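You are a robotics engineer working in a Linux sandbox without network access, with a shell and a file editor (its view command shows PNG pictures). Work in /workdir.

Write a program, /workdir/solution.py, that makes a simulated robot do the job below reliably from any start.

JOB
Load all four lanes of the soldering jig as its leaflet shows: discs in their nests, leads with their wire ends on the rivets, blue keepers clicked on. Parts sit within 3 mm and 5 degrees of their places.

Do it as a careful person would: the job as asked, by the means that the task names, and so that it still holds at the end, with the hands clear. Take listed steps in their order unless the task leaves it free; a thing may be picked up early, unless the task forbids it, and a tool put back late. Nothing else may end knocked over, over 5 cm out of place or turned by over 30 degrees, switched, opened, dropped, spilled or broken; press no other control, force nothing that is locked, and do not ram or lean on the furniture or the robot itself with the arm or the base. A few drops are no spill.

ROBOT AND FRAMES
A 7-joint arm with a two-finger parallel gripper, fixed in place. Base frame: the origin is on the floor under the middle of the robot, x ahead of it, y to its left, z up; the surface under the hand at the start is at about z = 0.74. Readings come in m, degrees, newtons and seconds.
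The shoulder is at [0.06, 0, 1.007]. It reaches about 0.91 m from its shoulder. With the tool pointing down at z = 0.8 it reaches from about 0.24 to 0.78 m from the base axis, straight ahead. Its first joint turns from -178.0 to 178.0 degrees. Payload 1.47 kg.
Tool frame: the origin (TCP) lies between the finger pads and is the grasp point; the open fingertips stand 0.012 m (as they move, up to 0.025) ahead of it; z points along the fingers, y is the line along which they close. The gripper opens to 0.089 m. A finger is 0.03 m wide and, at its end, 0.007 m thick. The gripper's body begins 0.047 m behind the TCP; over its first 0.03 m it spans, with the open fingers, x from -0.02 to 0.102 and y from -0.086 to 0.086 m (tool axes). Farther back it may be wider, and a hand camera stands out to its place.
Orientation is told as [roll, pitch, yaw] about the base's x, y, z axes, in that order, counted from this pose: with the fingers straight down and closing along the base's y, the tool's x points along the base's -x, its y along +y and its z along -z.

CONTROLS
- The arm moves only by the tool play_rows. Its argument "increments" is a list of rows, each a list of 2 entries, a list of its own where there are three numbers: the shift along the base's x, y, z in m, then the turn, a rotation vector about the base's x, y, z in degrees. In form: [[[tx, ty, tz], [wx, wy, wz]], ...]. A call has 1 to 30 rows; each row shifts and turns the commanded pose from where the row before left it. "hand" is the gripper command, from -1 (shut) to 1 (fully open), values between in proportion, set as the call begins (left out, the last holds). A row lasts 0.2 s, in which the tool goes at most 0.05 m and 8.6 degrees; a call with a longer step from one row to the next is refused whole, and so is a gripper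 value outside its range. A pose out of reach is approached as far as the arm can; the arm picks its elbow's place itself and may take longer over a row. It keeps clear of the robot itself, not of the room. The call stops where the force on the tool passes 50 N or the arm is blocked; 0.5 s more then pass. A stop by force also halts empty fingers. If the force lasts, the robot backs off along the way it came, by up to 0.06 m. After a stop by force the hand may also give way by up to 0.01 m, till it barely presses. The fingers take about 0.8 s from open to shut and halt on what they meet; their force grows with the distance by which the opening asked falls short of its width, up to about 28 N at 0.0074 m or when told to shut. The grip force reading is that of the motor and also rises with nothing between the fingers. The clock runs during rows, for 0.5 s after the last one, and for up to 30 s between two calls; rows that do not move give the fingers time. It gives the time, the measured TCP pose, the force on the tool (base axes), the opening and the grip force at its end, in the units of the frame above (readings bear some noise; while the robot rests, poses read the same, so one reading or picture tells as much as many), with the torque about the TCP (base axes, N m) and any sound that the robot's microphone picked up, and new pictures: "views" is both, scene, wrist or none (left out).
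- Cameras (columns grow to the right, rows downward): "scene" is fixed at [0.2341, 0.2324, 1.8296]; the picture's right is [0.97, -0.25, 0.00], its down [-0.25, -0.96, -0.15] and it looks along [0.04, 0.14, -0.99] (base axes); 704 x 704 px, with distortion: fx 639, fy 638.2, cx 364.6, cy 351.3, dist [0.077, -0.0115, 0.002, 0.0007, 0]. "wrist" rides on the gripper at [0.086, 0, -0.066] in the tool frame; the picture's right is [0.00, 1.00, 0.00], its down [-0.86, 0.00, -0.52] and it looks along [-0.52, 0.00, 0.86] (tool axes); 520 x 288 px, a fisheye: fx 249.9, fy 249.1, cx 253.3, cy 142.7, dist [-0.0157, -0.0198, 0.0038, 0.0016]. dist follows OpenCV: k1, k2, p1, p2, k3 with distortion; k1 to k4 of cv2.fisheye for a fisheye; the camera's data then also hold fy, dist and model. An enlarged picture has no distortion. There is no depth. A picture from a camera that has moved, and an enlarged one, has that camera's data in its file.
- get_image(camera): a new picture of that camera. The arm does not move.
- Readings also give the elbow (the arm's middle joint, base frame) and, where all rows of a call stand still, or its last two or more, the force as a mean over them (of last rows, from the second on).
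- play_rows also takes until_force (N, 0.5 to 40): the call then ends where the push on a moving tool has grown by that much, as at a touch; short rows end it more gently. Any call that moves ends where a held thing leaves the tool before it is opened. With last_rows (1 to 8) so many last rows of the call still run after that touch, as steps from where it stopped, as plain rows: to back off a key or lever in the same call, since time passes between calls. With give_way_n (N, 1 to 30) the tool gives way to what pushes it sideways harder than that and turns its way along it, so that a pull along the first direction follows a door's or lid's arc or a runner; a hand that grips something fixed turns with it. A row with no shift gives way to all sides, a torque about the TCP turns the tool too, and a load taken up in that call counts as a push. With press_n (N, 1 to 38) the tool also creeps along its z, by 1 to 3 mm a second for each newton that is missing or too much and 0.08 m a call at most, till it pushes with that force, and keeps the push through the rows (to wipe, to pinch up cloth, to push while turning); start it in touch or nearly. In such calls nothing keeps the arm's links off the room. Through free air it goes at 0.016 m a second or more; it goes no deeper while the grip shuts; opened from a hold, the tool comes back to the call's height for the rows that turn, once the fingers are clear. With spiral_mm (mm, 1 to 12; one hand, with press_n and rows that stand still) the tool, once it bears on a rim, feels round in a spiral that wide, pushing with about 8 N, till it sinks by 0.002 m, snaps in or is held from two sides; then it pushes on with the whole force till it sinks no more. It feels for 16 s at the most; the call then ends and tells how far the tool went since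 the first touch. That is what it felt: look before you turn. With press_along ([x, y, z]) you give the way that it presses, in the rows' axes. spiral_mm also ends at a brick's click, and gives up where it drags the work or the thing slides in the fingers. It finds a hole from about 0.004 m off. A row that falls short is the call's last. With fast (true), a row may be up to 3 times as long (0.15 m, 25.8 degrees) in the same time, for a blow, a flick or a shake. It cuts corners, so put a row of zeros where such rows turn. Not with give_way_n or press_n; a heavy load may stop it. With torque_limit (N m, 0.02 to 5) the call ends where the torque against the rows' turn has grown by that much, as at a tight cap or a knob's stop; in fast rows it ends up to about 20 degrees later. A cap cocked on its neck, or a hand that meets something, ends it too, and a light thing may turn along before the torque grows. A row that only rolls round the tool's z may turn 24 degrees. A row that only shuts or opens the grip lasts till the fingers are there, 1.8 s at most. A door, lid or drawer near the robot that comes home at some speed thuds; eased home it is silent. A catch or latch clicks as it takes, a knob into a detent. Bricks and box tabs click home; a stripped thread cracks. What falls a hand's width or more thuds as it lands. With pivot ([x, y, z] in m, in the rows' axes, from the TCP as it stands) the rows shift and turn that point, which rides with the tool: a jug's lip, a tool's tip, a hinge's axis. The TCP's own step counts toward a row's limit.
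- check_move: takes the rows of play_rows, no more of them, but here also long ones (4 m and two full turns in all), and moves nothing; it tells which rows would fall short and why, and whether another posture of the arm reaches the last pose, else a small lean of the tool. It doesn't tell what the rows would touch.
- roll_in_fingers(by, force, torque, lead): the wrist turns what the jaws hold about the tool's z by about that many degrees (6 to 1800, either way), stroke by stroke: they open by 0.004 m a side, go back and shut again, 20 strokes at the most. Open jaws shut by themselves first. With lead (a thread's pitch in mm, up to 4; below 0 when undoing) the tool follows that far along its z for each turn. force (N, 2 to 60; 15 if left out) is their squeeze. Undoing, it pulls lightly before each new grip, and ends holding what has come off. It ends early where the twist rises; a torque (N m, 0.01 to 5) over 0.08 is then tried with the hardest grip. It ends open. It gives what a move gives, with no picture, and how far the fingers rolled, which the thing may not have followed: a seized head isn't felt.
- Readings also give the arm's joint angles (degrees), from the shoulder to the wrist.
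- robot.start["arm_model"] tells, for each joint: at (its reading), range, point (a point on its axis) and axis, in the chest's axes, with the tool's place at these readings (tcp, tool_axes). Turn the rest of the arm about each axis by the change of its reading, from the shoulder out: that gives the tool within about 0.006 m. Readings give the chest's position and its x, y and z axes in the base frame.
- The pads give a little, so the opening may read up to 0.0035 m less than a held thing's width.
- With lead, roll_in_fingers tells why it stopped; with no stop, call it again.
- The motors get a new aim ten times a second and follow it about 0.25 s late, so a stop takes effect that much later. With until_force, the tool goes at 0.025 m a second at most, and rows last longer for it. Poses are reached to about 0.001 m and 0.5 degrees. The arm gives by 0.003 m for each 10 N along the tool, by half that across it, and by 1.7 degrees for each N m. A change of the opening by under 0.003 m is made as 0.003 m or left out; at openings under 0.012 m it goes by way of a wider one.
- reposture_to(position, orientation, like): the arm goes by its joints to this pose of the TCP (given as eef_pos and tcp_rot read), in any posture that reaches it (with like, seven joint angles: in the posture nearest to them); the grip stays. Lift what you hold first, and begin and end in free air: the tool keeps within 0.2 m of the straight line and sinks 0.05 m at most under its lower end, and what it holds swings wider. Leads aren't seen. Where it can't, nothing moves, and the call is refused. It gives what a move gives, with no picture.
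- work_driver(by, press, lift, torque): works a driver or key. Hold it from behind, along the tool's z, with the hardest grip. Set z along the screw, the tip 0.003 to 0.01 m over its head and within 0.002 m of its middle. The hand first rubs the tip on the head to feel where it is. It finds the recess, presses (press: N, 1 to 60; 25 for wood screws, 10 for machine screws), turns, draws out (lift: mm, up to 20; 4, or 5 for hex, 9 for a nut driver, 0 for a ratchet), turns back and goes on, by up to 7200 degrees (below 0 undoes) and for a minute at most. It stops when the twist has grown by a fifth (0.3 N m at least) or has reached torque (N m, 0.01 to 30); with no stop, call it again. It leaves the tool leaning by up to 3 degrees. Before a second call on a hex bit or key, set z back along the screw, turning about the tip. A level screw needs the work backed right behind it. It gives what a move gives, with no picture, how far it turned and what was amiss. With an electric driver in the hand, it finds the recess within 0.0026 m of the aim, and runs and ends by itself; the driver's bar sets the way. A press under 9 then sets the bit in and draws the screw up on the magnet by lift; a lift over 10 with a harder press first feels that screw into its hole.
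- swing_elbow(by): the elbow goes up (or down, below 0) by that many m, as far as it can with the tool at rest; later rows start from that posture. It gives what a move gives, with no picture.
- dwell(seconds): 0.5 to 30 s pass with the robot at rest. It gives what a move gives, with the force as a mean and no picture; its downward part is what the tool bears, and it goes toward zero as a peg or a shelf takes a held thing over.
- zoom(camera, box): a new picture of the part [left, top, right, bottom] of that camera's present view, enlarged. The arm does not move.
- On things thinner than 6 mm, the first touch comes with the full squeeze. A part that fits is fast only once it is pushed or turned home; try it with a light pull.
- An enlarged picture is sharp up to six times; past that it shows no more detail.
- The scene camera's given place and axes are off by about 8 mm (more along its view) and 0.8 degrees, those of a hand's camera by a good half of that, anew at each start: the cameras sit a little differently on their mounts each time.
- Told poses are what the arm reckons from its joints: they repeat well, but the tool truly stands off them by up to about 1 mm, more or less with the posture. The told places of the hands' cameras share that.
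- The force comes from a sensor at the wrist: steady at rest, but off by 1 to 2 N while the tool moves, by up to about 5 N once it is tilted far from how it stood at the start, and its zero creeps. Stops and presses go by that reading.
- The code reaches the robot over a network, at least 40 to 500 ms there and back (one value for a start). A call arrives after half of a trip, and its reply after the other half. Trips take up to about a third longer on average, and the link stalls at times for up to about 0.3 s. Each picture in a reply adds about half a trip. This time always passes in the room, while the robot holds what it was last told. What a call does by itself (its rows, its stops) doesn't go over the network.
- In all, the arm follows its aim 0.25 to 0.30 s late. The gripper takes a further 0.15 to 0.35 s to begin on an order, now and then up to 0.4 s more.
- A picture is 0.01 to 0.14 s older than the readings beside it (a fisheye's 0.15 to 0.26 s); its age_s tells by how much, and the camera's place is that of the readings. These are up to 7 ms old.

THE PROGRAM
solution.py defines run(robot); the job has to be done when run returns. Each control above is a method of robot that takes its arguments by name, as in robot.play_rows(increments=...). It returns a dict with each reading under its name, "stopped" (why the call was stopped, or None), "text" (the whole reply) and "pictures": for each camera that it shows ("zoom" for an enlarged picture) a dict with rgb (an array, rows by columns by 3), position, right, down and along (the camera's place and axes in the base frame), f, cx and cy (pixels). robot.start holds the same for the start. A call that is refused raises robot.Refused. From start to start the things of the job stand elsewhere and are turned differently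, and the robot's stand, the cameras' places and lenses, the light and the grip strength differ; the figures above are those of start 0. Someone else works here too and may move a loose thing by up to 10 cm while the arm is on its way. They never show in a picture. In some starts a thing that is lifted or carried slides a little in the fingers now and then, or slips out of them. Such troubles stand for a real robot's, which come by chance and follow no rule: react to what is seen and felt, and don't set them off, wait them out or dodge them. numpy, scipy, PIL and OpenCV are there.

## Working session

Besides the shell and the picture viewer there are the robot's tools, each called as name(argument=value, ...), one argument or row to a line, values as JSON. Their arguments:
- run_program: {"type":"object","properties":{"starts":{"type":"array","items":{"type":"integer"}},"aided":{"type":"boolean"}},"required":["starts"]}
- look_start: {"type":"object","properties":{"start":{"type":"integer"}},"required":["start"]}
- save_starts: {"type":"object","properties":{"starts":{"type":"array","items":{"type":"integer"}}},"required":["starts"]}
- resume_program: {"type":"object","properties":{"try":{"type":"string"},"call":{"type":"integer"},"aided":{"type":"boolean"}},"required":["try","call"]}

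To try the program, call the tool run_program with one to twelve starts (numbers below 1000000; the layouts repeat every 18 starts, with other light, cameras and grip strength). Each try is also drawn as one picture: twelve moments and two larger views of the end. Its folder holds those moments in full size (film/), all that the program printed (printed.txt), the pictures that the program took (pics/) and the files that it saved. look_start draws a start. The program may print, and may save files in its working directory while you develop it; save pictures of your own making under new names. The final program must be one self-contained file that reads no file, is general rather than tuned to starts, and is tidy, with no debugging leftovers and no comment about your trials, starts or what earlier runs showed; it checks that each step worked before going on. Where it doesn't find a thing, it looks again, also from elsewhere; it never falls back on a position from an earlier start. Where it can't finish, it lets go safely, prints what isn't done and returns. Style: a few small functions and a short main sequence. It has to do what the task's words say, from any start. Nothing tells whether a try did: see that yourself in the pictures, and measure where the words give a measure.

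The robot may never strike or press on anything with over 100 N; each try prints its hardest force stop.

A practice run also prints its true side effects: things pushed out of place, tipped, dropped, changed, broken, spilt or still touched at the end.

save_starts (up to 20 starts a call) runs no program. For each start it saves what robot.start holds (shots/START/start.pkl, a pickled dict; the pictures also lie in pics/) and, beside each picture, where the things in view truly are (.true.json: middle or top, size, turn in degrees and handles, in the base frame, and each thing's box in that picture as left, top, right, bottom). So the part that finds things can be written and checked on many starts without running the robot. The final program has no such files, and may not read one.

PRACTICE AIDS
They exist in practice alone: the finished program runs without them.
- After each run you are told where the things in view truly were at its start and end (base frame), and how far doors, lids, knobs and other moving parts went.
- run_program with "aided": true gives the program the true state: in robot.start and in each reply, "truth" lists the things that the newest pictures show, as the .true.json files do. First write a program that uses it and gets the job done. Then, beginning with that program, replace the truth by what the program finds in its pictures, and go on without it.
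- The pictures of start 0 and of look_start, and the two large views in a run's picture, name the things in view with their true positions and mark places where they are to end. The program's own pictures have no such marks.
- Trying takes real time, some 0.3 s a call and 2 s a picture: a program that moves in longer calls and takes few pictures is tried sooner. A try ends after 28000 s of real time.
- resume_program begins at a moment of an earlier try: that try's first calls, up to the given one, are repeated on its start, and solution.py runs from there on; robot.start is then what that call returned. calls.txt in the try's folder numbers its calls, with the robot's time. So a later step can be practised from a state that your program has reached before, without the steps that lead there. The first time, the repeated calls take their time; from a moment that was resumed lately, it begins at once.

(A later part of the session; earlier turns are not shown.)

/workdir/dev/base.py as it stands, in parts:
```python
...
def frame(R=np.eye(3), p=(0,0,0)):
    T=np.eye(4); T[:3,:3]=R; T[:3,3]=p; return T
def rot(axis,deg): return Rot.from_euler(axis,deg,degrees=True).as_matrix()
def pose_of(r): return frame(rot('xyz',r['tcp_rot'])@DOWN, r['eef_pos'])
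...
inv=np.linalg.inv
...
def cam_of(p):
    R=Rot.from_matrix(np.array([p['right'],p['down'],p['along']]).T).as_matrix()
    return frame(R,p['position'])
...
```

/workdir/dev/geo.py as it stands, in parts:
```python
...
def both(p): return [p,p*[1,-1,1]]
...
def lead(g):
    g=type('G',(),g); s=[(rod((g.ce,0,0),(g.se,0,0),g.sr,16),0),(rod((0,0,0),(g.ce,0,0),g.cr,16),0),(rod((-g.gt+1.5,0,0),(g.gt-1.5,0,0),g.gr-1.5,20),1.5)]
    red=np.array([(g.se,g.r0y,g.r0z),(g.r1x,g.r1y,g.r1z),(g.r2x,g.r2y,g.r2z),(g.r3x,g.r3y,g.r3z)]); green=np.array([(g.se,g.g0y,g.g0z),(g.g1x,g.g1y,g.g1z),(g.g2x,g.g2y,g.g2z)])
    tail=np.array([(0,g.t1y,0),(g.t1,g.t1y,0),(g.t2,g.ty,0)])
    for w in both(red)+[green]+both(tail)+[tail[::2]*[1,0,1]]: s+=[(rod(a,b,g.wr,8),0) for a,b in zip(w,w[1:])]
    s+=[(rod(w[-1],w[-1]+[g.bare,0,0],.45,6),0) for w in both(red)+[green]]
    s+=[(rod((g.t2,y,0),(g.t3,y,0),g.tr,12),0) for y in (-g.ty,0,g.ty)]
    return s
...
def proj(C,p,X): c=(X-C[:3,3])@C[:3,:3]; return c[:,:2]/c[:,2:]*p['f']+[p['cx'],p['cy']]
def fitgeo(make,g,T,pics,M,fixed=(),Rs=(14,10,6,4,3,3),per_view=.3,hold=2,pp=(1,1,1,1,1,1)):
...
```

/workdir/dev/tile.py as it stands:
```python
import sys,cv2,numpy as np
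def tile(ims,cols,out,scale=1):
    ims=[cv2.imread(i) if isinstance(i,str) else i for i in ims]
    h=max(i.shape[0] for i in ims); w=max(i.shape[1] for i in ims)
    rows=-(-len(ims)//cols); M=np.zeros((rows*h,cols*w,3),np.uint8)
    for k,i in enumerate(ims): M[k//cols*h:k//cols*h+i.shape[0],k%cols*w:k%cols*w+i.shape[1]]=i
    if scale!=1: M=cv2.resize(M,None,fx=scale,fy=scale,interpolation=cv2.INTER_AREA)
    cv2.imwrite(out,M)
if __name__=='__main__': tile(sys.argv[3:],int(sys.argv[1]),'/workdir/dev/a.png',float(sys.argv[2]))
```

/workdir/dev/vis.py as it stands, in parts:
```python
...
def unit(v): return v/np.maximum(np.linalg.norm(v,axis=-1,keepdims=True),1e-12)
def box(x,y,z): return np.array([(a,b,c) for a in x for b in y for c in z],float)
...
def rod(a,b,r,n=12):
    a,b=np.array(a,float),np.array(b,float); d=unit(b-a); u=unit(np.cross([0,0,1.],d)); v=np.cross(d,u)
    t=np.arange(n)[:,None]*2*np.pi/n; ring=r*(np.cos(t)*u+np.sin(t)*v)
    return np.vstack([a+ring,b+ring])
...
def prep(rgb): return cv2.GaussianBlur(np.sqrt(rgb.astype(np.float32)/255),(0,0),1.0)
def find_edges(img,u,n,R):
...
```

View /workdir/dev/a.png

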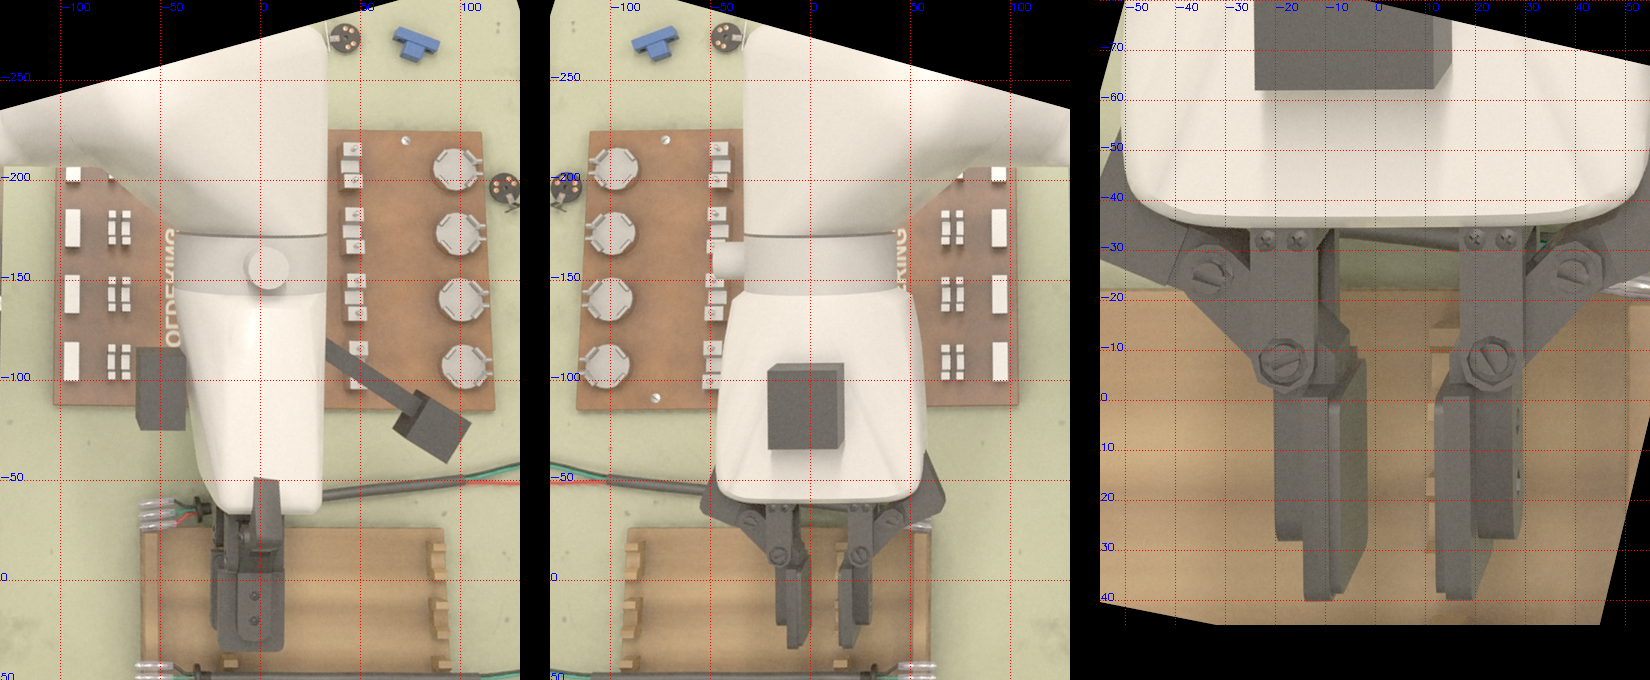

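View /workdir/dev/b.png

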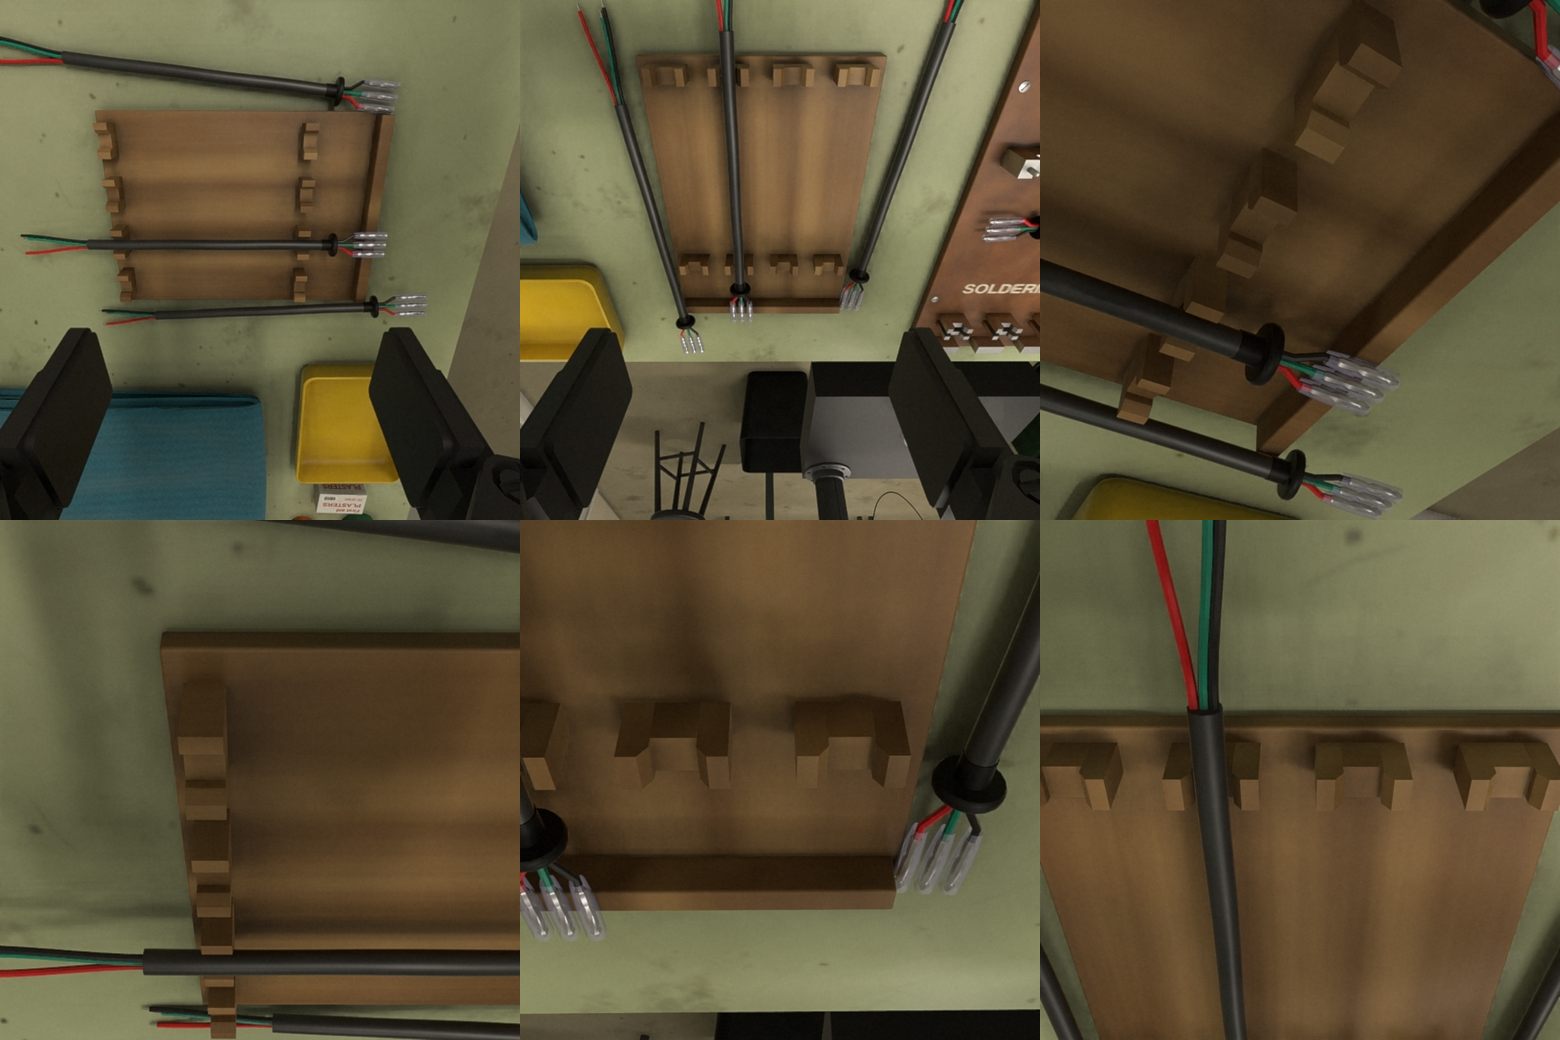

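```bash
cd /workdir; cat > dev/geo2.py <<'E'
import sys; sys.path.insert(0,'/workdir/dev')
from geo import *
from tile import tile
S=[s['pic'] for s in pickle.load(open('runs/006_start4/shots.pkl','rb')) if s['name']=='rest']; M=np.load('dev/M4.npy')
RS=dict(l=117.5,w=85,h=6,xa=107,xb=-55,t=5,i=6,o=14,top=28,c=3,ch=3.5,fl=21.5,b0=-115,b1=-107,bw=83,bz=22.5)
def rest(g):
    g=type('G',(),g); s=[box((-g.l,g.l),(-g.w,g.w),(0,g.h)),box((g.b0,g.b1),(-g.bw,g.bw),(g.h,g.bz))]
    for x in (g.xa,g.xb):
        xx=(x-g.t,x+g.t); tw_=np.vstack([box(xx,(g.i,g.o),(g.h,g.top-g.ch)),box(xx,(g.i+g.c,g.o),(g.top,))])
        s+=[p+[0,y,0] for y in (-63,-21,21,63) for p in both(tw_)+[box(xx,(-g.i,g.i),(g.h,g.fl))]]
    return [(p,0) for p in s]
g,T,o,_=fitgeo(rest,RS,frame(np.eye(3),(.474,.292,.7405)),S,M,Rs=(14,14,14,10,10,6,6,4,3,3),pp=(1e12,1e12,1,1,1,1e14),hold=1)
tile(o,3,'dev/a.png')
xs=[10,35,60,85,110,135,160,185,210.4]
L2=dict(L); L2.update(sr=4.5,se=210.4,gr=10.1,gt=2.25,cr=4.9,ce=10,wr=1.35,r0y=1.8,r0z=0,r1y=5.2,r1z=0,r2y=7.5,r2z=0,r3x=266.3,r3y=8,r3z=0,g0y=.4,g0z=1.6,g1y=-2.9,g1z=0,g2x=261.4,g2y=-5.8,g2z=0,t1=-8,t2=-17.8,t3=-44.9,tr=3.2)
fixed=list(L2)
for i in range(1,8): L2[f'y{i}']=0; L2[f'z{i}']=0
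def lead2(g):
    n=[(x,g.get(f'y{i}',0),g.get(f'z{i}',0)) for i,x in enumerate(xs)]
    return [(rod(a,b,g['sr'],16),0) for a,b in zip(n,n[1:])]+lead(g)[1:]
ALL=pickle.load(open('runs/005_start4/shots.pkl','rb')); S5=[s['pic'] for s in ALL[::2]]; Wd=[s['pic'] for s in ALL[1::2]]
def LT(c,yaw,pitch): R=rot('z',yaw+90)@rot('y',pitch); return frame(R,np.array(c)+[0,0,.0005]-R@[.1125,0,0])
outs=[]
for T,pics in ((frame(rot('z',-88.1)@rot('y',2.0),(.4636,.0516,.7609)),S5[12:18]+Wd),(LT((.509,.313,.766),-90,0),S),(LT((.512,.182,.7465),-97,1.7),S+Wd[12:15]),(LT((.464,.385,.757),-84,5.5),S)):
    g,T,o,_=fitgeo(lead2,L2,T,pics,M,fixed=fixed,Rs=(8,8,8,6,6,4,3,3)); 
E
python3 dev/geo2.py
```

```text
l=116.48? w=84.91 h=7.56 xa=106.67? xb=-53.51? t=5.03 i=5.60 o=13.03 top=28.07 c=2.46 ch=3.68? fl=21.36 b0=-115.90? b1=-106.22? bw=81.82? bz=22.62 
 med 0.29086885 [0.4753 0.2934 0.7405] [ 0.     -0.     -0.3136] offs [0.11 0.08 0.03]
y1=-0.04 z1=0.16 y2=0.04? z2=0.15? y3=0.35? z3=-0.20? y4=0.16? z4=0.11? y5=-0.08? z5=-0.18? y6=-0.00 z6=-0.18? y7=0.02 z7=0.01 
 med 0.66186 [0.4636 0.0515 0.7608] [ -0.4426   2.0148 -88.1126] offs [0.05 0.07 0.02]
y1=0.14? z1=0.05? y2=-0.16? z2=-0.12? y3=0.17? z3=0.01? y4=-0.04? z4=0.03? y5=-0.21? z5=-0.03? y6=0.04 z6=-0.09? y7=0.31? z7=-0.10? 
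 med 0.5444876 [0.3966 0.315  0.766 ] [ 0.0152 -0.2086 -0.3483] offs [0.03 0.04 0.  ]
y1=0.05? z1=-0.05? y2=0.01? z2=-0.00? y3=0.11? z3=0.00? y4=0.07? z4=0.05? y5=-0.08? z5=0.20? y6=0.23? z6=0.16? y7=0.07? z7=-0.11? 
 med 0.4661656 [0.4005 0.1952 0.7507] [ 2.1616  1.5195 -6.5831] offs [0.02 0.03 0.02]
y1=-0.12? z1=0.09? y2=-0.11? z2=0.06? y3=0.18? z3=0.23? y4=0.20? z4=0.07? y5=0.02? z5=0.14? y6=0.13? z6=0.41? y7=0.26? z7=0.29? 
 med 0.52198774 [0.3533 0.3743 0.7692] [0.2427 5.8272 5.8386] offs [0.02 0.04 0.01]
```

```bash
cd /workdir; cat >> dev/geo2.py <<'E'
    best=[]
    for p in pics:
        C=inv(T)@cam_of(p)@M; X=np.arange(15,210,5.); row=[]
        im=prep(p['rgb'])
        for sg in (1,-1):
            P=np.c_[X,0*X,0*X]*MM; m=unit(np.cross([1,0,0],P-C[:3,3])); P=P+sg*.0045*m
            u=proj(C,p,P); n=proj(C,p,P+MM*m)-u; k=np.linalg.norm(n,axis=1); r,w=find_edges(im,u,unit(n),int(max(3,2*k.mean())))
            row.append(np.where((u>3).all(1)&(u<516).all(1)&(w>.3),r/k,np.nan))
        mid=(row[0]+row[1])/2
        if np.isfinite(mid).sum()>25: print('  m',m.mean(0).round(1),' '.join('%4.1f'%v for v in mid[::2]))
E
python3 dev/geo2.py | grep -v med | cut -c1-170
```

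```text
l=116.48? w=84.91 h=7.56 xa=106.67? xb=-53.51? t=5.03 i=5.60 o=13.03 top=28.07 c=2.46 ch=3.68? fl=21.36 b0=-115.90? b1=-106.22? bw=81.82? bz=22.62 
y1=-0.04 z1=0.16 y2=0.04? z2=0.15? y3=0.35? z3=-0.20? y4=0.16? z4=0.11? y5=-0.08? z5=-0.18? y6=-0.00 z6=-0.18? y7=0.02 z7=0.01 Traceback (most recent call last):
  File "/workdir/dev/geo2.py", line 32, in <module>
    u=proj(C,p,P); n=proj(C,p,P+MM*m)-u; k=np.linalg.norm(n,axis=1); r,w=find_edges(im,u,unit(n),int(max(3,2*k.mean())))
                                                                         ~~~~~~~~~~^^^^^^^^^^^^^^^^^^^^^^^^^^^^^^^^^^^^^
  File "/workdir/dev/vis.py", line 60, in find_edges
    prof=prof+cv2.remap(img,g[...,0],g[...,1],cv2.INTER_LINEAR,borderMode=cv2.BORDER_REPLICATE)/3
              ~~~~~~~~~^^^^^^^^^^^^^^^^^^^^^^^^^^^^^^^^^^^^^^^^^^^^^^^^^^^^^^^^^^^^^^^^^^^^^^^^
cv2.error: OpenCV(4.12.0) /io/opencv/modules/imgproc/src/imgwarp.cpp:1713: error: (-215:Assertion failed) dst.cols < SHRT_MAX && dst.rows < SHRT_MAX && src.cols < SHRT_MAX && src.rows < SHRT_MAX in function 'remap'
```

```bash
cd /workdir; sed -i 's/int(max(3,2\*k.mean()))/int(min(12,max(3,2*np.median(k))))/' dev/geo2.py; python3 dev/geo2.py | grep -v med | cut -c1-170
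```

```text
l=116.48? w=84.91 h=7.56 xa=106.67? xb=-53.51? t=5.03 i=5.60 o=13.03 top=28.07 c=2.46 ch=3.68? fl=21.36 b0=-115.90? b1=-106.22? bw=81.82? bz=22.62 
y1=-0.04 z1=0.16 y2=0.04? z2=0.15? y3=0.35? z3=-0.20? y4=0.16? z4=0.11? y5=-0.08? z5=-0.18? y6=-0.00 z6=-0.18? y7=0.02 z7=0.01 
  m [ 0.   0.6 -0.8]  nan  0.2  0.1  0.1  0.1  0.1  0.1  0.2  0.2 -0.0  nan  0.1  0.1 -0.1 -0.0 -0.1 -0.0 -0.0 -0.1 -0.1
  m [ 0.   0.9 -0.5]  0.2  0.6  nan  0.0  0.1  0.2  0.6 -0.1  0.6  0.5  0.4  0.2  0.2  0.1  0.2 -0.2 -0.0  nan  nan  nan
  m [ 0.   0.8 -0.6] -0.5  nan -0.7  nan  nan  0.1  0.1  0.1  0.0 -0.1 -0.2 -0.3 -0.4 -0.3 -0.6 -0.5 -0.6 -0.6 -0.7 -0.8
  m [ 0.   0.9 -0.4]  0.4  0.4  0.9  0.8  0.0  0.3  nan  1.0  0.3  nan  nan  nan  nan  nan  nan  0.2  0.3 -0.1  0.2  0.1
y1=0.14? z1=0.05? y2=-0.16? z2=-0.12? y3=0.17? z3=0.01? y4=-0.04? z4=0.03? y5=-0.21? z5=-0.03? y6=0.04 z6=-0.09? y7=0.31? z7=-0.10? 
  m [0.  0.9 0.3] -0.5  2.6  0.9 -0.8 -0.7 -0.5 -0.4 -0.3 -0.3 -0.4 -0.5 -0.5 -0.6 -0.6 -0.5 -0.3 -1.3  0.1 -0.4 -0.5
  m [0.  1.  0.1]  0.1  1.2  1.3  0.1 -0.1  0.1  0.2  0.3  0.2  0.1 -0.0 -0.1 -0.1 -0.1  0.1  0.2  0.2  nan  nan -0.0
y1=0.05? z1=-0.05? y2=0.01? z2=-0.00? y3=0.11? z3=0.00? y4=0.07? z4=0.05? y5=-0.08? z5=0.20? y6=0.23? z6=0.16? y7=0.07? z7=-0.11? 
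  m [ 0.   1.  -0.1]  nan  nan  nan -0.5 -0.4 -0.3 -0.1 -0.0  0.0  0.1 -0.4  0.8 -0.5 -0.4 -0.3 -0.2  0.0 -0.1 -0.3 -0.3
y1=-0.12? z1=0.09? y2=-0.11? z2=0.06? y3=0.18? z3=0.23? y4=0.20? z4=0.07? y5=0.02? z5=0.14? y6=0.13? z6=0.41? y7=0.26? z7=0.29? 
  m [0.  0.9 0.5] -0.6 -0.4 -0.6 -0.6 -0.5 -0.6 -0.2 -0.1 -0.2 -0.2 -0.3 -0.4 -0.5 -0.3 -0.3 -0.2 -0.0 -0.1 -0.2 -0.3
  m [0.  0.9 0.4]  0.2  0.2  0.1 -0.2 -0.2  1.7  0.2  0.4  0.5  0.4  0.2  0.1  0.1  0.2  0.3  0.4  0.5  0.5  0.4  0.3
```

save_starts(
  starts=[18,19,20,21,22,23,24,25,26,27,28,29,30,31,32,33,34,35],
)

```text
shots/18: start.pkl, pics/000_scene.true.json, pics/000_wrist.true.json
shots/19: start.pkl, pics/000_scene.true.json, pics/000_wrist.true.json
shots/20: start.pkl, pics/000_scene.true.json, pics/000_wrist.true.json
shots/21: start.pkl, pics/000_scene.true.json, pics/000_wrist.true.json
shots/22: start.pkl, pics/000_scene.true.json, pics/000_wrist.true.json
shots/23: start.pkl, pics/000_scene.true.json, pics/000_wrist.true.json
shots/24: start.pkl, pics/000_scene.true.json, pics/000_wrist.true.json
shots/25: start.pkl, pics/000_scene.true.json, pics/000_wrist.true.json
shots/26: start.pkl, pics/000_scene.true.json, pics/000_wrist.true.json
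shots/27: start.pkl, pics/000_scene.true.json, pics/000_wrist.true.json
shots/28: start.pkl, pics/000_scene.true.json, pics/000_wrist.true.json
shots/29: start.pkl, pics/000_scene.true.json, pics/000_wrist.true.json
shots/30: start.pkl, pics/000_scene.true.json, pics/000_wrist.true.json
shots/31: start.pkl, pics/000_scene.true.json, pics/000_wrist.true.json
shots/32: start.pkl, pics/000_scene.true.json, pics/000_wrist.true.json
shots/33: start.pkl, pics/000_scene.true.json, pics/000_wrist.true.json
shots/34: start.pkl, pics/000_scene.true.json, pics/000_wrist.true.json
shots/35: start.pkl, pics/000_scene.true.json, pics/000_wrist.true.json
```

```bash
cd /workdir
python3 - <<'E'
import sys; sys.path.insert(0,'dev')
from base import *
import json
for s in range(36):
    st=pickle.load(open(f'shots/{s}/start.pkl','rb')); p=st['pictures']['scene']; w=st['pictures']['wrist']
    CAMs=inv(pose_of(st))@cam_of(w)
    im=p['rgb'].astype(float); g=(im[...,1]-np.maximum(im[...,0],im[...,2]))/(im.sum(2)+30); sel=(g>np.percentile(g,80))&(im[...,0]>im[...,2])
    hit=p['position']+p['along']*(.74-p['position'][2])/p['along'][2]
    t=json.load(open(f'shots/{s}/pics/000_scene.true.json'))['things']; d=[x['centre'][:2] for x in t if x['name'].startswith('black')][:1]
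    print(s,(CAMs[:3,3]*1000).round(1),w['f'],w['cx'],p['position'],hit[:2].round(2),np.median(im[sel],0),p['rgb'].shape[:2],d)
E
```

```text
0 [ 86.7   0.1 -66.3] 249.9 253.3 [0.2341 0.2324 1.8296] [0.27 0.39] [138. 146. 113.] (704, 704) [[0.526, 0.209]]
1 [ 86.4  -0.6 -66.9] 249.9 253.3 [0.4235 0.1511 1.8099] [0.38 0.38] [153. 163. 127.] (704, 704) [[0.49, 0.246]]
2 [ 86.9   0.4 -66.9] 249.9 253.3 [0.2433 0.1762 1.8316] [0.35 0.28] [103. 109.  88.] (704, 704) [[0.713, 0.261]]
3 [ 85.9  -0.5 -66.9] 249.9 253.3 [ 0.201  -0.2442  1.7423] [ 0.39 -0.03] [133. 139. 103.] (704, 704) [[0.428, -0.315]]
4 [ 86.3   0.4 -66.6] 249.9 253.3 [0.2763 0.101  1.76  ] [0.48 0.05] [165. 161. 114.] (704, 704) [[0.523, -0.185]]
5 [ 86.1  -0.6 -66.7] 249.9 253.3 [0.0837 0.1674 2.1814] [0.39 0.32] [129. 129.  94.] (704, 704) [[0.237, 0.203]]
6 [ 86.8  -0.1 -66.7] 249.9 253.3 [0.1498 0.1974 1.8062] [0.48 0.28] [141. 145. 114.] (704, 704) [[0.718, 0.342]]
7 [ 86.8   0.5 -66.5] 249.9 253.3 [ 0.0531 -0.401   2.1055] [ 0.43 -0.1 ] [153. 155. 119.] (704, 704) [[0.564, -0.187]]
8 [ 82.1   0.4 -60. ] 249.9 253.3 [0.087  0.3547 1.8011] [0.48 0.37] [147. 158. 130.] (704, 704) [[0.717, 0.306]]
9 [ 87.1   0.2 -66.4] 249.9 253.3 [ 0.5371 -0.317   1.8497] [0.36 0.53] [173. 180. 133.] (704, 704) [[0.588, 0.231]]
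10 [ 86.1  -0.3 -66.5] 249.9 253.3 [0.2048 0.1251 1.7534] [0.5  0.03] [148. 145. 105.] (704, 704) [[0.611, -0.28]]
11 [ 86.7   0.4 -66.4] 249.9 253.3 [0.1956 0.0659 1.7453] [0.36 0.39] [131. 131.  95.] (704, 704) [[0.603, 0.407]]
12 [ 86.8   0.4 -66.9] 249.9 253.3 [0.0735 0.0475 2.0974] [ 0.47 -0.12] [128. 126.  92.] (704, 704) [[0.325, -0.307]]
13 [ 86.8  -0.4 -66.7] 249.9 253.3 [ 0.0985 -0.2934  2.1121] [ 0.37 -0.03] [147. 157. 123.] (704, 704) [[0.617, -0.179]]
14 [ 86.2   0.2 -66.8] 249.9 253.3 [-0.0611  0.504   1.8195] [0.29 0.3 ] [151. 154. 111.] (704, 704) [[0.399, 0.057]]
15 [ 86.1   0.6 -66.8] 249.9 253.3 [ 0.5295 -0.3231  1.551 ] [0.47 0.34] [154. 162. 126.] (704, 704) [[0.721, 0.238]]
16 [ 87.    0.2 -66.8] 249.9 253.3 [0.2222 0.1409 1.8149] [0.28 0.32] [131. 136. 103.] (704, 704) [[0.491, 0.281]]
17 [ 85.8   0.  -66.5] 249.9 253.3 [0.3078 0.329  1.8171] [0.33 0.42] [130. 136. 107.] (704, 704) [[0.561, 0.232]]
18 [ 86.6   0.4 -66.5] 249.9 253.3 [0.1958 0.3277 1.8366] [0.35 0.42] [176. 179. 138.] (704, 704) [[0.526, 0.209]]
19 [ 86.8   0.4 -66.6] 249.9 253.3 [0.2126 0.3018 1.8053] [0.4  0.36] [155. 158. 117.] (704, 704) [[0.49, 0.246]]
20 [ 86.3  -0.4 -66.4] 249.9 253.3 [0.2286 0.0839 1.8155] [0.36 0.29] [110. 120.  93.] (704, 704) [[0.713, 0.261]]
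21 [ 86.7   0.1 -66.6] 249.9 253.3 [0.2417 0.0807 1.7671] [ 0.42 -0.01] [132. 134.  97.] (704, 704) [[0.428, -0.315]]
22 [ 86.3  -0.5 -66.9] 249.9 253.3 [ 0.2804 -0.252   1.7016] [ 0.47 -0.  ] [167. 170. 128.] (704, 704) [[0.523, -0.185]]
23 [ 87.    0.1 -66.5] 249.9 253.3 [0.0596 0.5148 1.7965] [0.48 0.26] [133. 141. 104.] (704, 704) [[0.237, 0.203]]
24 [ 86.3   0.6 -66.8] 249.9 253.3 [ 0.4549 -0.0098  1.7751] [0.47 0.29] [188. 192. 152.] (704, 704) [[0.718, 0.342]]
25 [ 86.9  -0.4 -66.4] 249.9 253.3 [0.1773 0.2389 1.7852] [0.43 0.01] [167. 179. 138.] (704, 704) [[0.564, -0.187]]
26 [ 86.6  -0.7 -66.8] 249.9 253.3 [0.4933 0.1117 1.785 ] [0.43 0.47] [157. 161. 118.] (704, 704) [[0.717, 0.306]]
27 [ 86.7   0.4 -66.6] 249.9 253.3 [0.4065 0.1918 1.7416] [0.45 0.42] [119. 127.  99.] (704, 704) [[0.588, 0.231]]
28 [ 86.8  -0.6 -66.6] 249.9 253.3 [0.2614 0.1169 1.7687] [0.49 0.03] [122. 136. 110.] (704, 704) [[0.611, -0.28]]
29 [ 86.8   0.2 -66.6] 249.9 253.3 [-0.9759  0.4209  2.0099] [0.46 0.44] [165. 182. 158.] (704, 704) [[0.603, 0.407]]
30 [ 87.   -0.1 -66.7] 249.9 253.3 [0.1073 0.0759 1.7336] [ 0.46 -0.11] [136. 149. 115.] (704, 704) [[0.325, -0.307]]
31 [ 86.7   0.1 -66.9] 249.9 253.3 [0.2059 0.1722 1.7923] [0.44 0.  ] [173. 171. 126.] (704, 704) [[0.617, -0.179]]
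32 [ 86.4  -0.6 -66.5] 249.9 253.3 [-0.1313  0.3408  1.8084] [0.29 0.27] [165. 172. 134.] (704, 704) [[0.399, 0.057]]
33 [ 86.8   0.2 -66.9] 249.9 253.3 [0.4508 0.0564 1.7757] [0.47 0.27] [144. 152. 117.] (704, 704) [[0.721, 0.238]]
34 [ 86.3   0.7 -67. ] 249.9 253.3 [0.2425 0.1593 1.8199] [0.28 0.32] [150. 153. 116.] (704, 704) [[0.491, 0.281]]
35 [ 86.2   0.2 -66.9] 249.9 253.3 [-0.1043  0.4732  2.1028] [0.38 0.49] [140. 148. 112.] (704, 704) [[0.561, 0.232]]
```

```bash
cd /workdir && ls -la . dev runs shots | head -120 && cat dev/base.py
```

```text
.:
total 40
drwxr-xr-x  7 agent agent 4096 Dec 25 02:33 .
drwxr-xr-x 22 root  root  4096 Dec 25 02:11 ..
drwxr-xr-x  2 agent agent 4096 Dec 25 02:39 dev
drwxr-xr-x  2 agent agent 4096 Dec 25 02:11 pics
drwxr-xr-x  7 agent agent 4096 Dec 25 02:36 runs
drwxr-xr-x 38 agent agent 4096 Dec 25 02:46 shots
-rw-r--r--  1 agent agent 6191 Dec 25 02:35 solution.py
drwxr-xr-x  3 agent agent 4096 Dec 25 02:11 start0

dev:
total 16804
drwxr-xr-x 2 agent agent    4096 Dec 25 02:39 .
drwxr-xr-x 7 agent agent    4096 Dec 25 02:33 ..
-rw-r--r-- 1 agent agent     256 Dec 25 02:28 M4.npy
-rw-r--r-- 1 agent agent 2024185 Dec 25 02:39 a.png
-rw-r--r-- 1 agent agent 1907437 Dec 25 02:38 b.png
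-rw-r--r-- 1 agent agent    5184 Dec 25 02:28 ba1.py
-rw-r--r-- 1 agent agent    4215 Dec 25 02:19 base.py
-rw-r--r-- 1 agent agent    1193 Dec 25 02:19 e1.py
-rw-r--r-- 1 agent agent    1999 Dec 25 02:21 e2.py
-rw-r--r-- 1 agent agent    1976 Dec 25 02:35 e3.py
-rw-r--r-- 1 agent agent    7198 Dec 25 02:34 geo.py
-rw-r--r-- 1 agent agent    2428 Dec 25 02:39 geo2.py
-rw-r--r-- 1 agent agent    1139 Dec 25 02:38 grip_view.py
-rw-r--r-- 1 agent agent 2934847 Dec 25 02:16 m0.png
-rw-r--r-- 1 agent agent 2911717 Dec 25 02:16 m1.png
-rw-r--r-- 1 agent agent 2945412 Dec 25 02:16 m2.png
-rw-r--r-- 1 agent agent 2951792 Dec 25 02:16 m3.png
-rw-r--r-- 1 agent agent 1443702 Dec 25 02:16 m4.png
-rw-r--r-- 1 agent agent     438 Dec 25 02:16 mont.py
-rw-r--r-- 1 agent agent     400 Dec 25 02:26 showshots.py
-rw-r--r-- 1 agent agent     564 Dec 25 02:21 tile.py
-rw-r--r-- 1 agent agent    3996 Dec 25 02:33 vis.py

runs:
total 28
drwxr-xr-x 7 agent agent 4096 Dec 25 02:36 .
drwxr-xr-x 7 agent agent 4096 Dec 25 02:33 ..
drwxr-xr-x 3 agent agent 4096 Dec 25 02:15 002_start1
drwxr-xr-x 4 agent agent 4096 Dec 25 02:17 003_start4
drwxr-xr-x 4 agent agent 4096 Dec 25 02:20 004_start4
drwxr-xr-x 4 agent agent 4096 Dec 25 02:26 005_start4
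drwxr-xr-x 4 agent agent 4096 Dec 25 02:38 006_start4

shots:
total 152
drwxr-xr-x 38 agent agent 4096 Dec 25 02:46 .
drwxr-xr-x  7 agent agent 4096 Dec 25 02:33 ..
drwxr-xr-x  3 agent agent 4096 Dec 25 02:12 0
drwxr-xr-x  3 agent agent 4096 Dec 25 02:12 1
drwxr-xr-x  3 agent agent 4096 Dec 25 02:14 10
drwxr-xr-x  3 agent agent 4096 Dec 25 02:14 11
drwxr-xr-x  3 agent agent 4096 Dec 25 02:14 12
drwxr-xr-x  3 agent agent 4096 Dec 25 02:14 13
drwxr-xr-x  3 agent agent 4096 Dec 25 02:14 14
drwxr-xr-x  3 agent agent 4096 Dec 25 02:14 15
drwxr-xr-x  3 agent agent 4096 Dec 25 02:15 16
drwxr-xr-x  3 agent agent 4096 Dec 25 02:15 17
drwxr-xr-x  3 agent agent 4096 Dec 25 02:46 18
drwxr-xr-x  3 agent agent 4096 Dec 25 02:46 19
drwxr-xr-x  3 agent agent 4096 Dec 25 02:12 2
drwxr-xr-x  3 agent agent 4096 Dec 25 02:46 20
drwxr-xr-x  3 agent agent 4096 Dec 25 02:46 21
drwxr-xr-x  3 agent agent 4096 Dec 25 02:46 22
drwxr-xr-x  3 agent agent 4096 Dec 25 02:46 23
drwxr-xr-x  3 agent agent 4096 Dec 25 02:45 24
drwxr-xr-x  3 agent agent 4096 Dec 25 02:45 25
drwxr-xr-x  3 agent agent 4096 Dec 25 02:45 26
drwxr-xr-x  3 agent agent 4096 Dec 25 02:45 27
drwxr-xr-x  3 agent agent 4096 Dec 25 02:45 28
drwxr-xr-x  3 agent agent 4096 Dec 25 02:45 29
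drwxr-xr-x  3 agent agent 4096 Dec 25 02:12 3
drwxr-xr-x  3 agent agent 4096 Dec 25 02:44 30
drwxr-xr-x  3 agent agent 4096 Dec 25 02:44 31
drwxr-xr-x  3 agent agent 4096 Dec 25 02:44 32
drwxr-xr-x  3 agent agent 4096 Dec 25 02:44 33
drwxr-xr-x  3 agent agent 4096 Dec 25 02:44 34
drwxr-xr-x  3 agent agent 4096 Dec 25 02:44 35
drwxr-xr-x  3 agent agent 4096 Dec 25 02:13 4
drwxr-xr-x  3 agent agent 4096 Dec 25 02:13 5
drwxr-xr-x  3 agent agent 4096 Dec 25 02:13 6
drwxr-xr-x  3 agent agent 4096 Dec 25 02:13 7
drwxr-xr-x  3 agent agent 4096 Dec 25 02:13 8
drwxr-xr-x  3 agent agent 4096 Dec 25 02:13 9
import numpy as np, cv2, pickle
from scipy.spatial.transform import Rotation as Rot
np.set_printoptions(precision=4, suppress=True, linewidth=160)
DOWN = np.diag([-1., 1., -1.])
def frame(R=np.eye(3), p=(0,0,0)):
    T=np.eye(4); T[:3,:3]=R; T[:3,3]=p; return T
def rot(axis,deg): return Rot.from_euler(axis,deg,degrees=True).as_matrix()
def pose_of(r): return frame(rot('xyz',r['tcp_rot'])@DOWN, r['eef_pos'])
def euler_of(T): return Rot.from_matrix(T[:3,:3]@DOWN).as_euler('xyz',degrees=True)
inv=np.linalg.inv
CAMR=np.array([[0,1,0],[-0.857,0,-0.515],[-0.515,0,0.857]]).T
CAM=frame(Rot.from_matrix(CAMR).as_matrix(),(0.086,0,-0.066))
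def cam_of(p):
    R=Rot.from_matrix(np.array([p['right'],p['down'],p['along']]).T).as_matrix()
    return frame(R,p['position'])
def fish(P,p):
    r=np.hypot(P[...,0],P[...,1]); th=np.arctan2(r,P[...,2]); k=p['dist']
    d=th*(1+k[0]*th**2+k[1]*th**4+k[2]*th**6+k[3]*th**8)/np.maximum(r,1e-9)
    return np.stack([p['f']*d*P[...,0]+p['cx'],p['fy']*d*P[...,1]+p['cy']],-1)
class Kin:
    def __init__(s,start):
        m=start['arm_model']; s.at=np.radians(m['at']); s.rng=np.radians(m['range'])
        c=np.array(start['chest position']); s.pt=np.array(m['point'])+c
        s.ax=np.array(m['axis']); s.ax/=np.linalg.norm(s.ax,axis=1)[:,None]
        s.T0=frame(Rot.from_matrix(np.array(m['tool_axes']).T).as_matrix(),np.array(m['tcp'])+c)
    def fk(s,q):
        T=np.eye(4); J=np.zeros((6,7)); P=[];A=[]
        Rs=Rot.from_rotvec(s.ax*(q-s.at)[:,None]).as_matrix()
        for i in range(7):
            A.append(T[:3,:3]@s.ax[i]); P.append(T[:3,:3]@s.pt[i]+T[:3,3])
            T=T@frame(Rs[i],s.pt[i]-Rs[i]@s.pt[i])
        T=T@s.T0; A=np.array(A);P=np.array(P)
        return T,np.vstack([np.cross(A,T[:3,3]-P).T,A.T]),P
    def ik(s,T):
        az=np.arctan2(T[1,3],T[0,3]-.06)
        yaw=np.arctan2(-T[0,1],T[1,1])
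        q=np.array([az,.3,0,1.5,0,1.2,(az-yaw)%(2*np.pi)-np.pi])
        for i in range(60):
            F,J,_=s.fk(q)
            e=np.r_[T[:3,3]-F[:3,3],.3*Rot.from_matrix(T[:3,:3]@F[:3,:3].T).as_rotvec()]
            if np.linalg.norm(e)<2e-4: break
            J[3:]*=.3; J[:,2]=0
            d=J.T@np.linalg.solve(J@J.T+1e-4*np.eye(6),e)
            q+=d*min(1,.4/np.abs(d).max())
        else: return None
        q[6]=(q[6]+np.pi)%(2*np.pi)-np.pi
        return q if ((q>s.rng[:,0])&(q<s.rng[:,1])).all() else None
class Arm:
    def __init__(s,robot):
        s.robot=robot; s.r=robot.start; s.kin=Kin(robot.start); s.wrist=robot.start['pictures']['wrist']; s.shots=[]
    @property
    def T(s): return pose_of(s.r)
    def move(s,T,step=.04,turn=7,**kw):
        A=s.T; d=T[:3,3]-A[:3,3]; w=Rot.from_matrix(T[:3,:3]@A[:3,:3].T).as_rotvec(degrees=True)
        n=max(1,int(np.ceil(max(np.linalg.norm(d)/step,np.linalg.norm(w)/turn))))
        rows=[[(d/n).tolist(),(w/n).tolist()]]*n
        for i in range(0,n,30):
            s.r=s.robot.play_rows(increments=rows[i:i+30],**kw)
            if s.r['stopped']: print('stopped',s.r['stopped']); break
        return s.r
    def hand(s,w,**kw):
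        s.r=s.robot.play_rows(increments=[[[0,0,0],[0,0,0]]],hand=float(np.clip(2*w/.089-1,-1,1)),**kw); return s.r
    def repost(s,T):
        q=s.kin.ik(T)
        s.r=s.robot.reposture_to(position=T[:3,3].tolist(),orientation=euler_of(T).tolist(),like=np.degrees(q).tolist()); return s.r
    def zoom(s,name,P,half):
        c=inv(s.T@CAM)@np.r_[P,1]; u=fish(c[:3],s.wrist); h=max(half/np.linalg.norm(c[:3])*250,24)
        box=[int(max(0,u[0]-h)),int(max(0,u[1]-h)),int(min(520,u[0]+h)),int(min(288,u[1]+h))]
        z=s.robot.zoom(camera='wrist',box=box); p=z['pictures']['zoom']
        s.shots.append(dict(name=name,pic=p,T=s.T,q=s.r['joint angles'],box=box,width=s.r['width']))
        return p
    def save(s): pickle.dump(s.shots,open('shots.pkl','wb'))
def view_pose(P,dist,az,el,off=-12):
    """camera at azimuth az (direction from P to camera), elevation el; P appears off degrees from centre"""
    d=rot('z',az)@rot('y',-el)@np.array([1.,0,0]); pos=np.array(P)+dist*d
    along=-d; right=rot('z',az)@np.array([0,-1.,0]); down=np.cross(along,right)
    R=np.array([right,down,along]).T@rot('x',off)
    return frame(R,pos)@inv(CAM)
```

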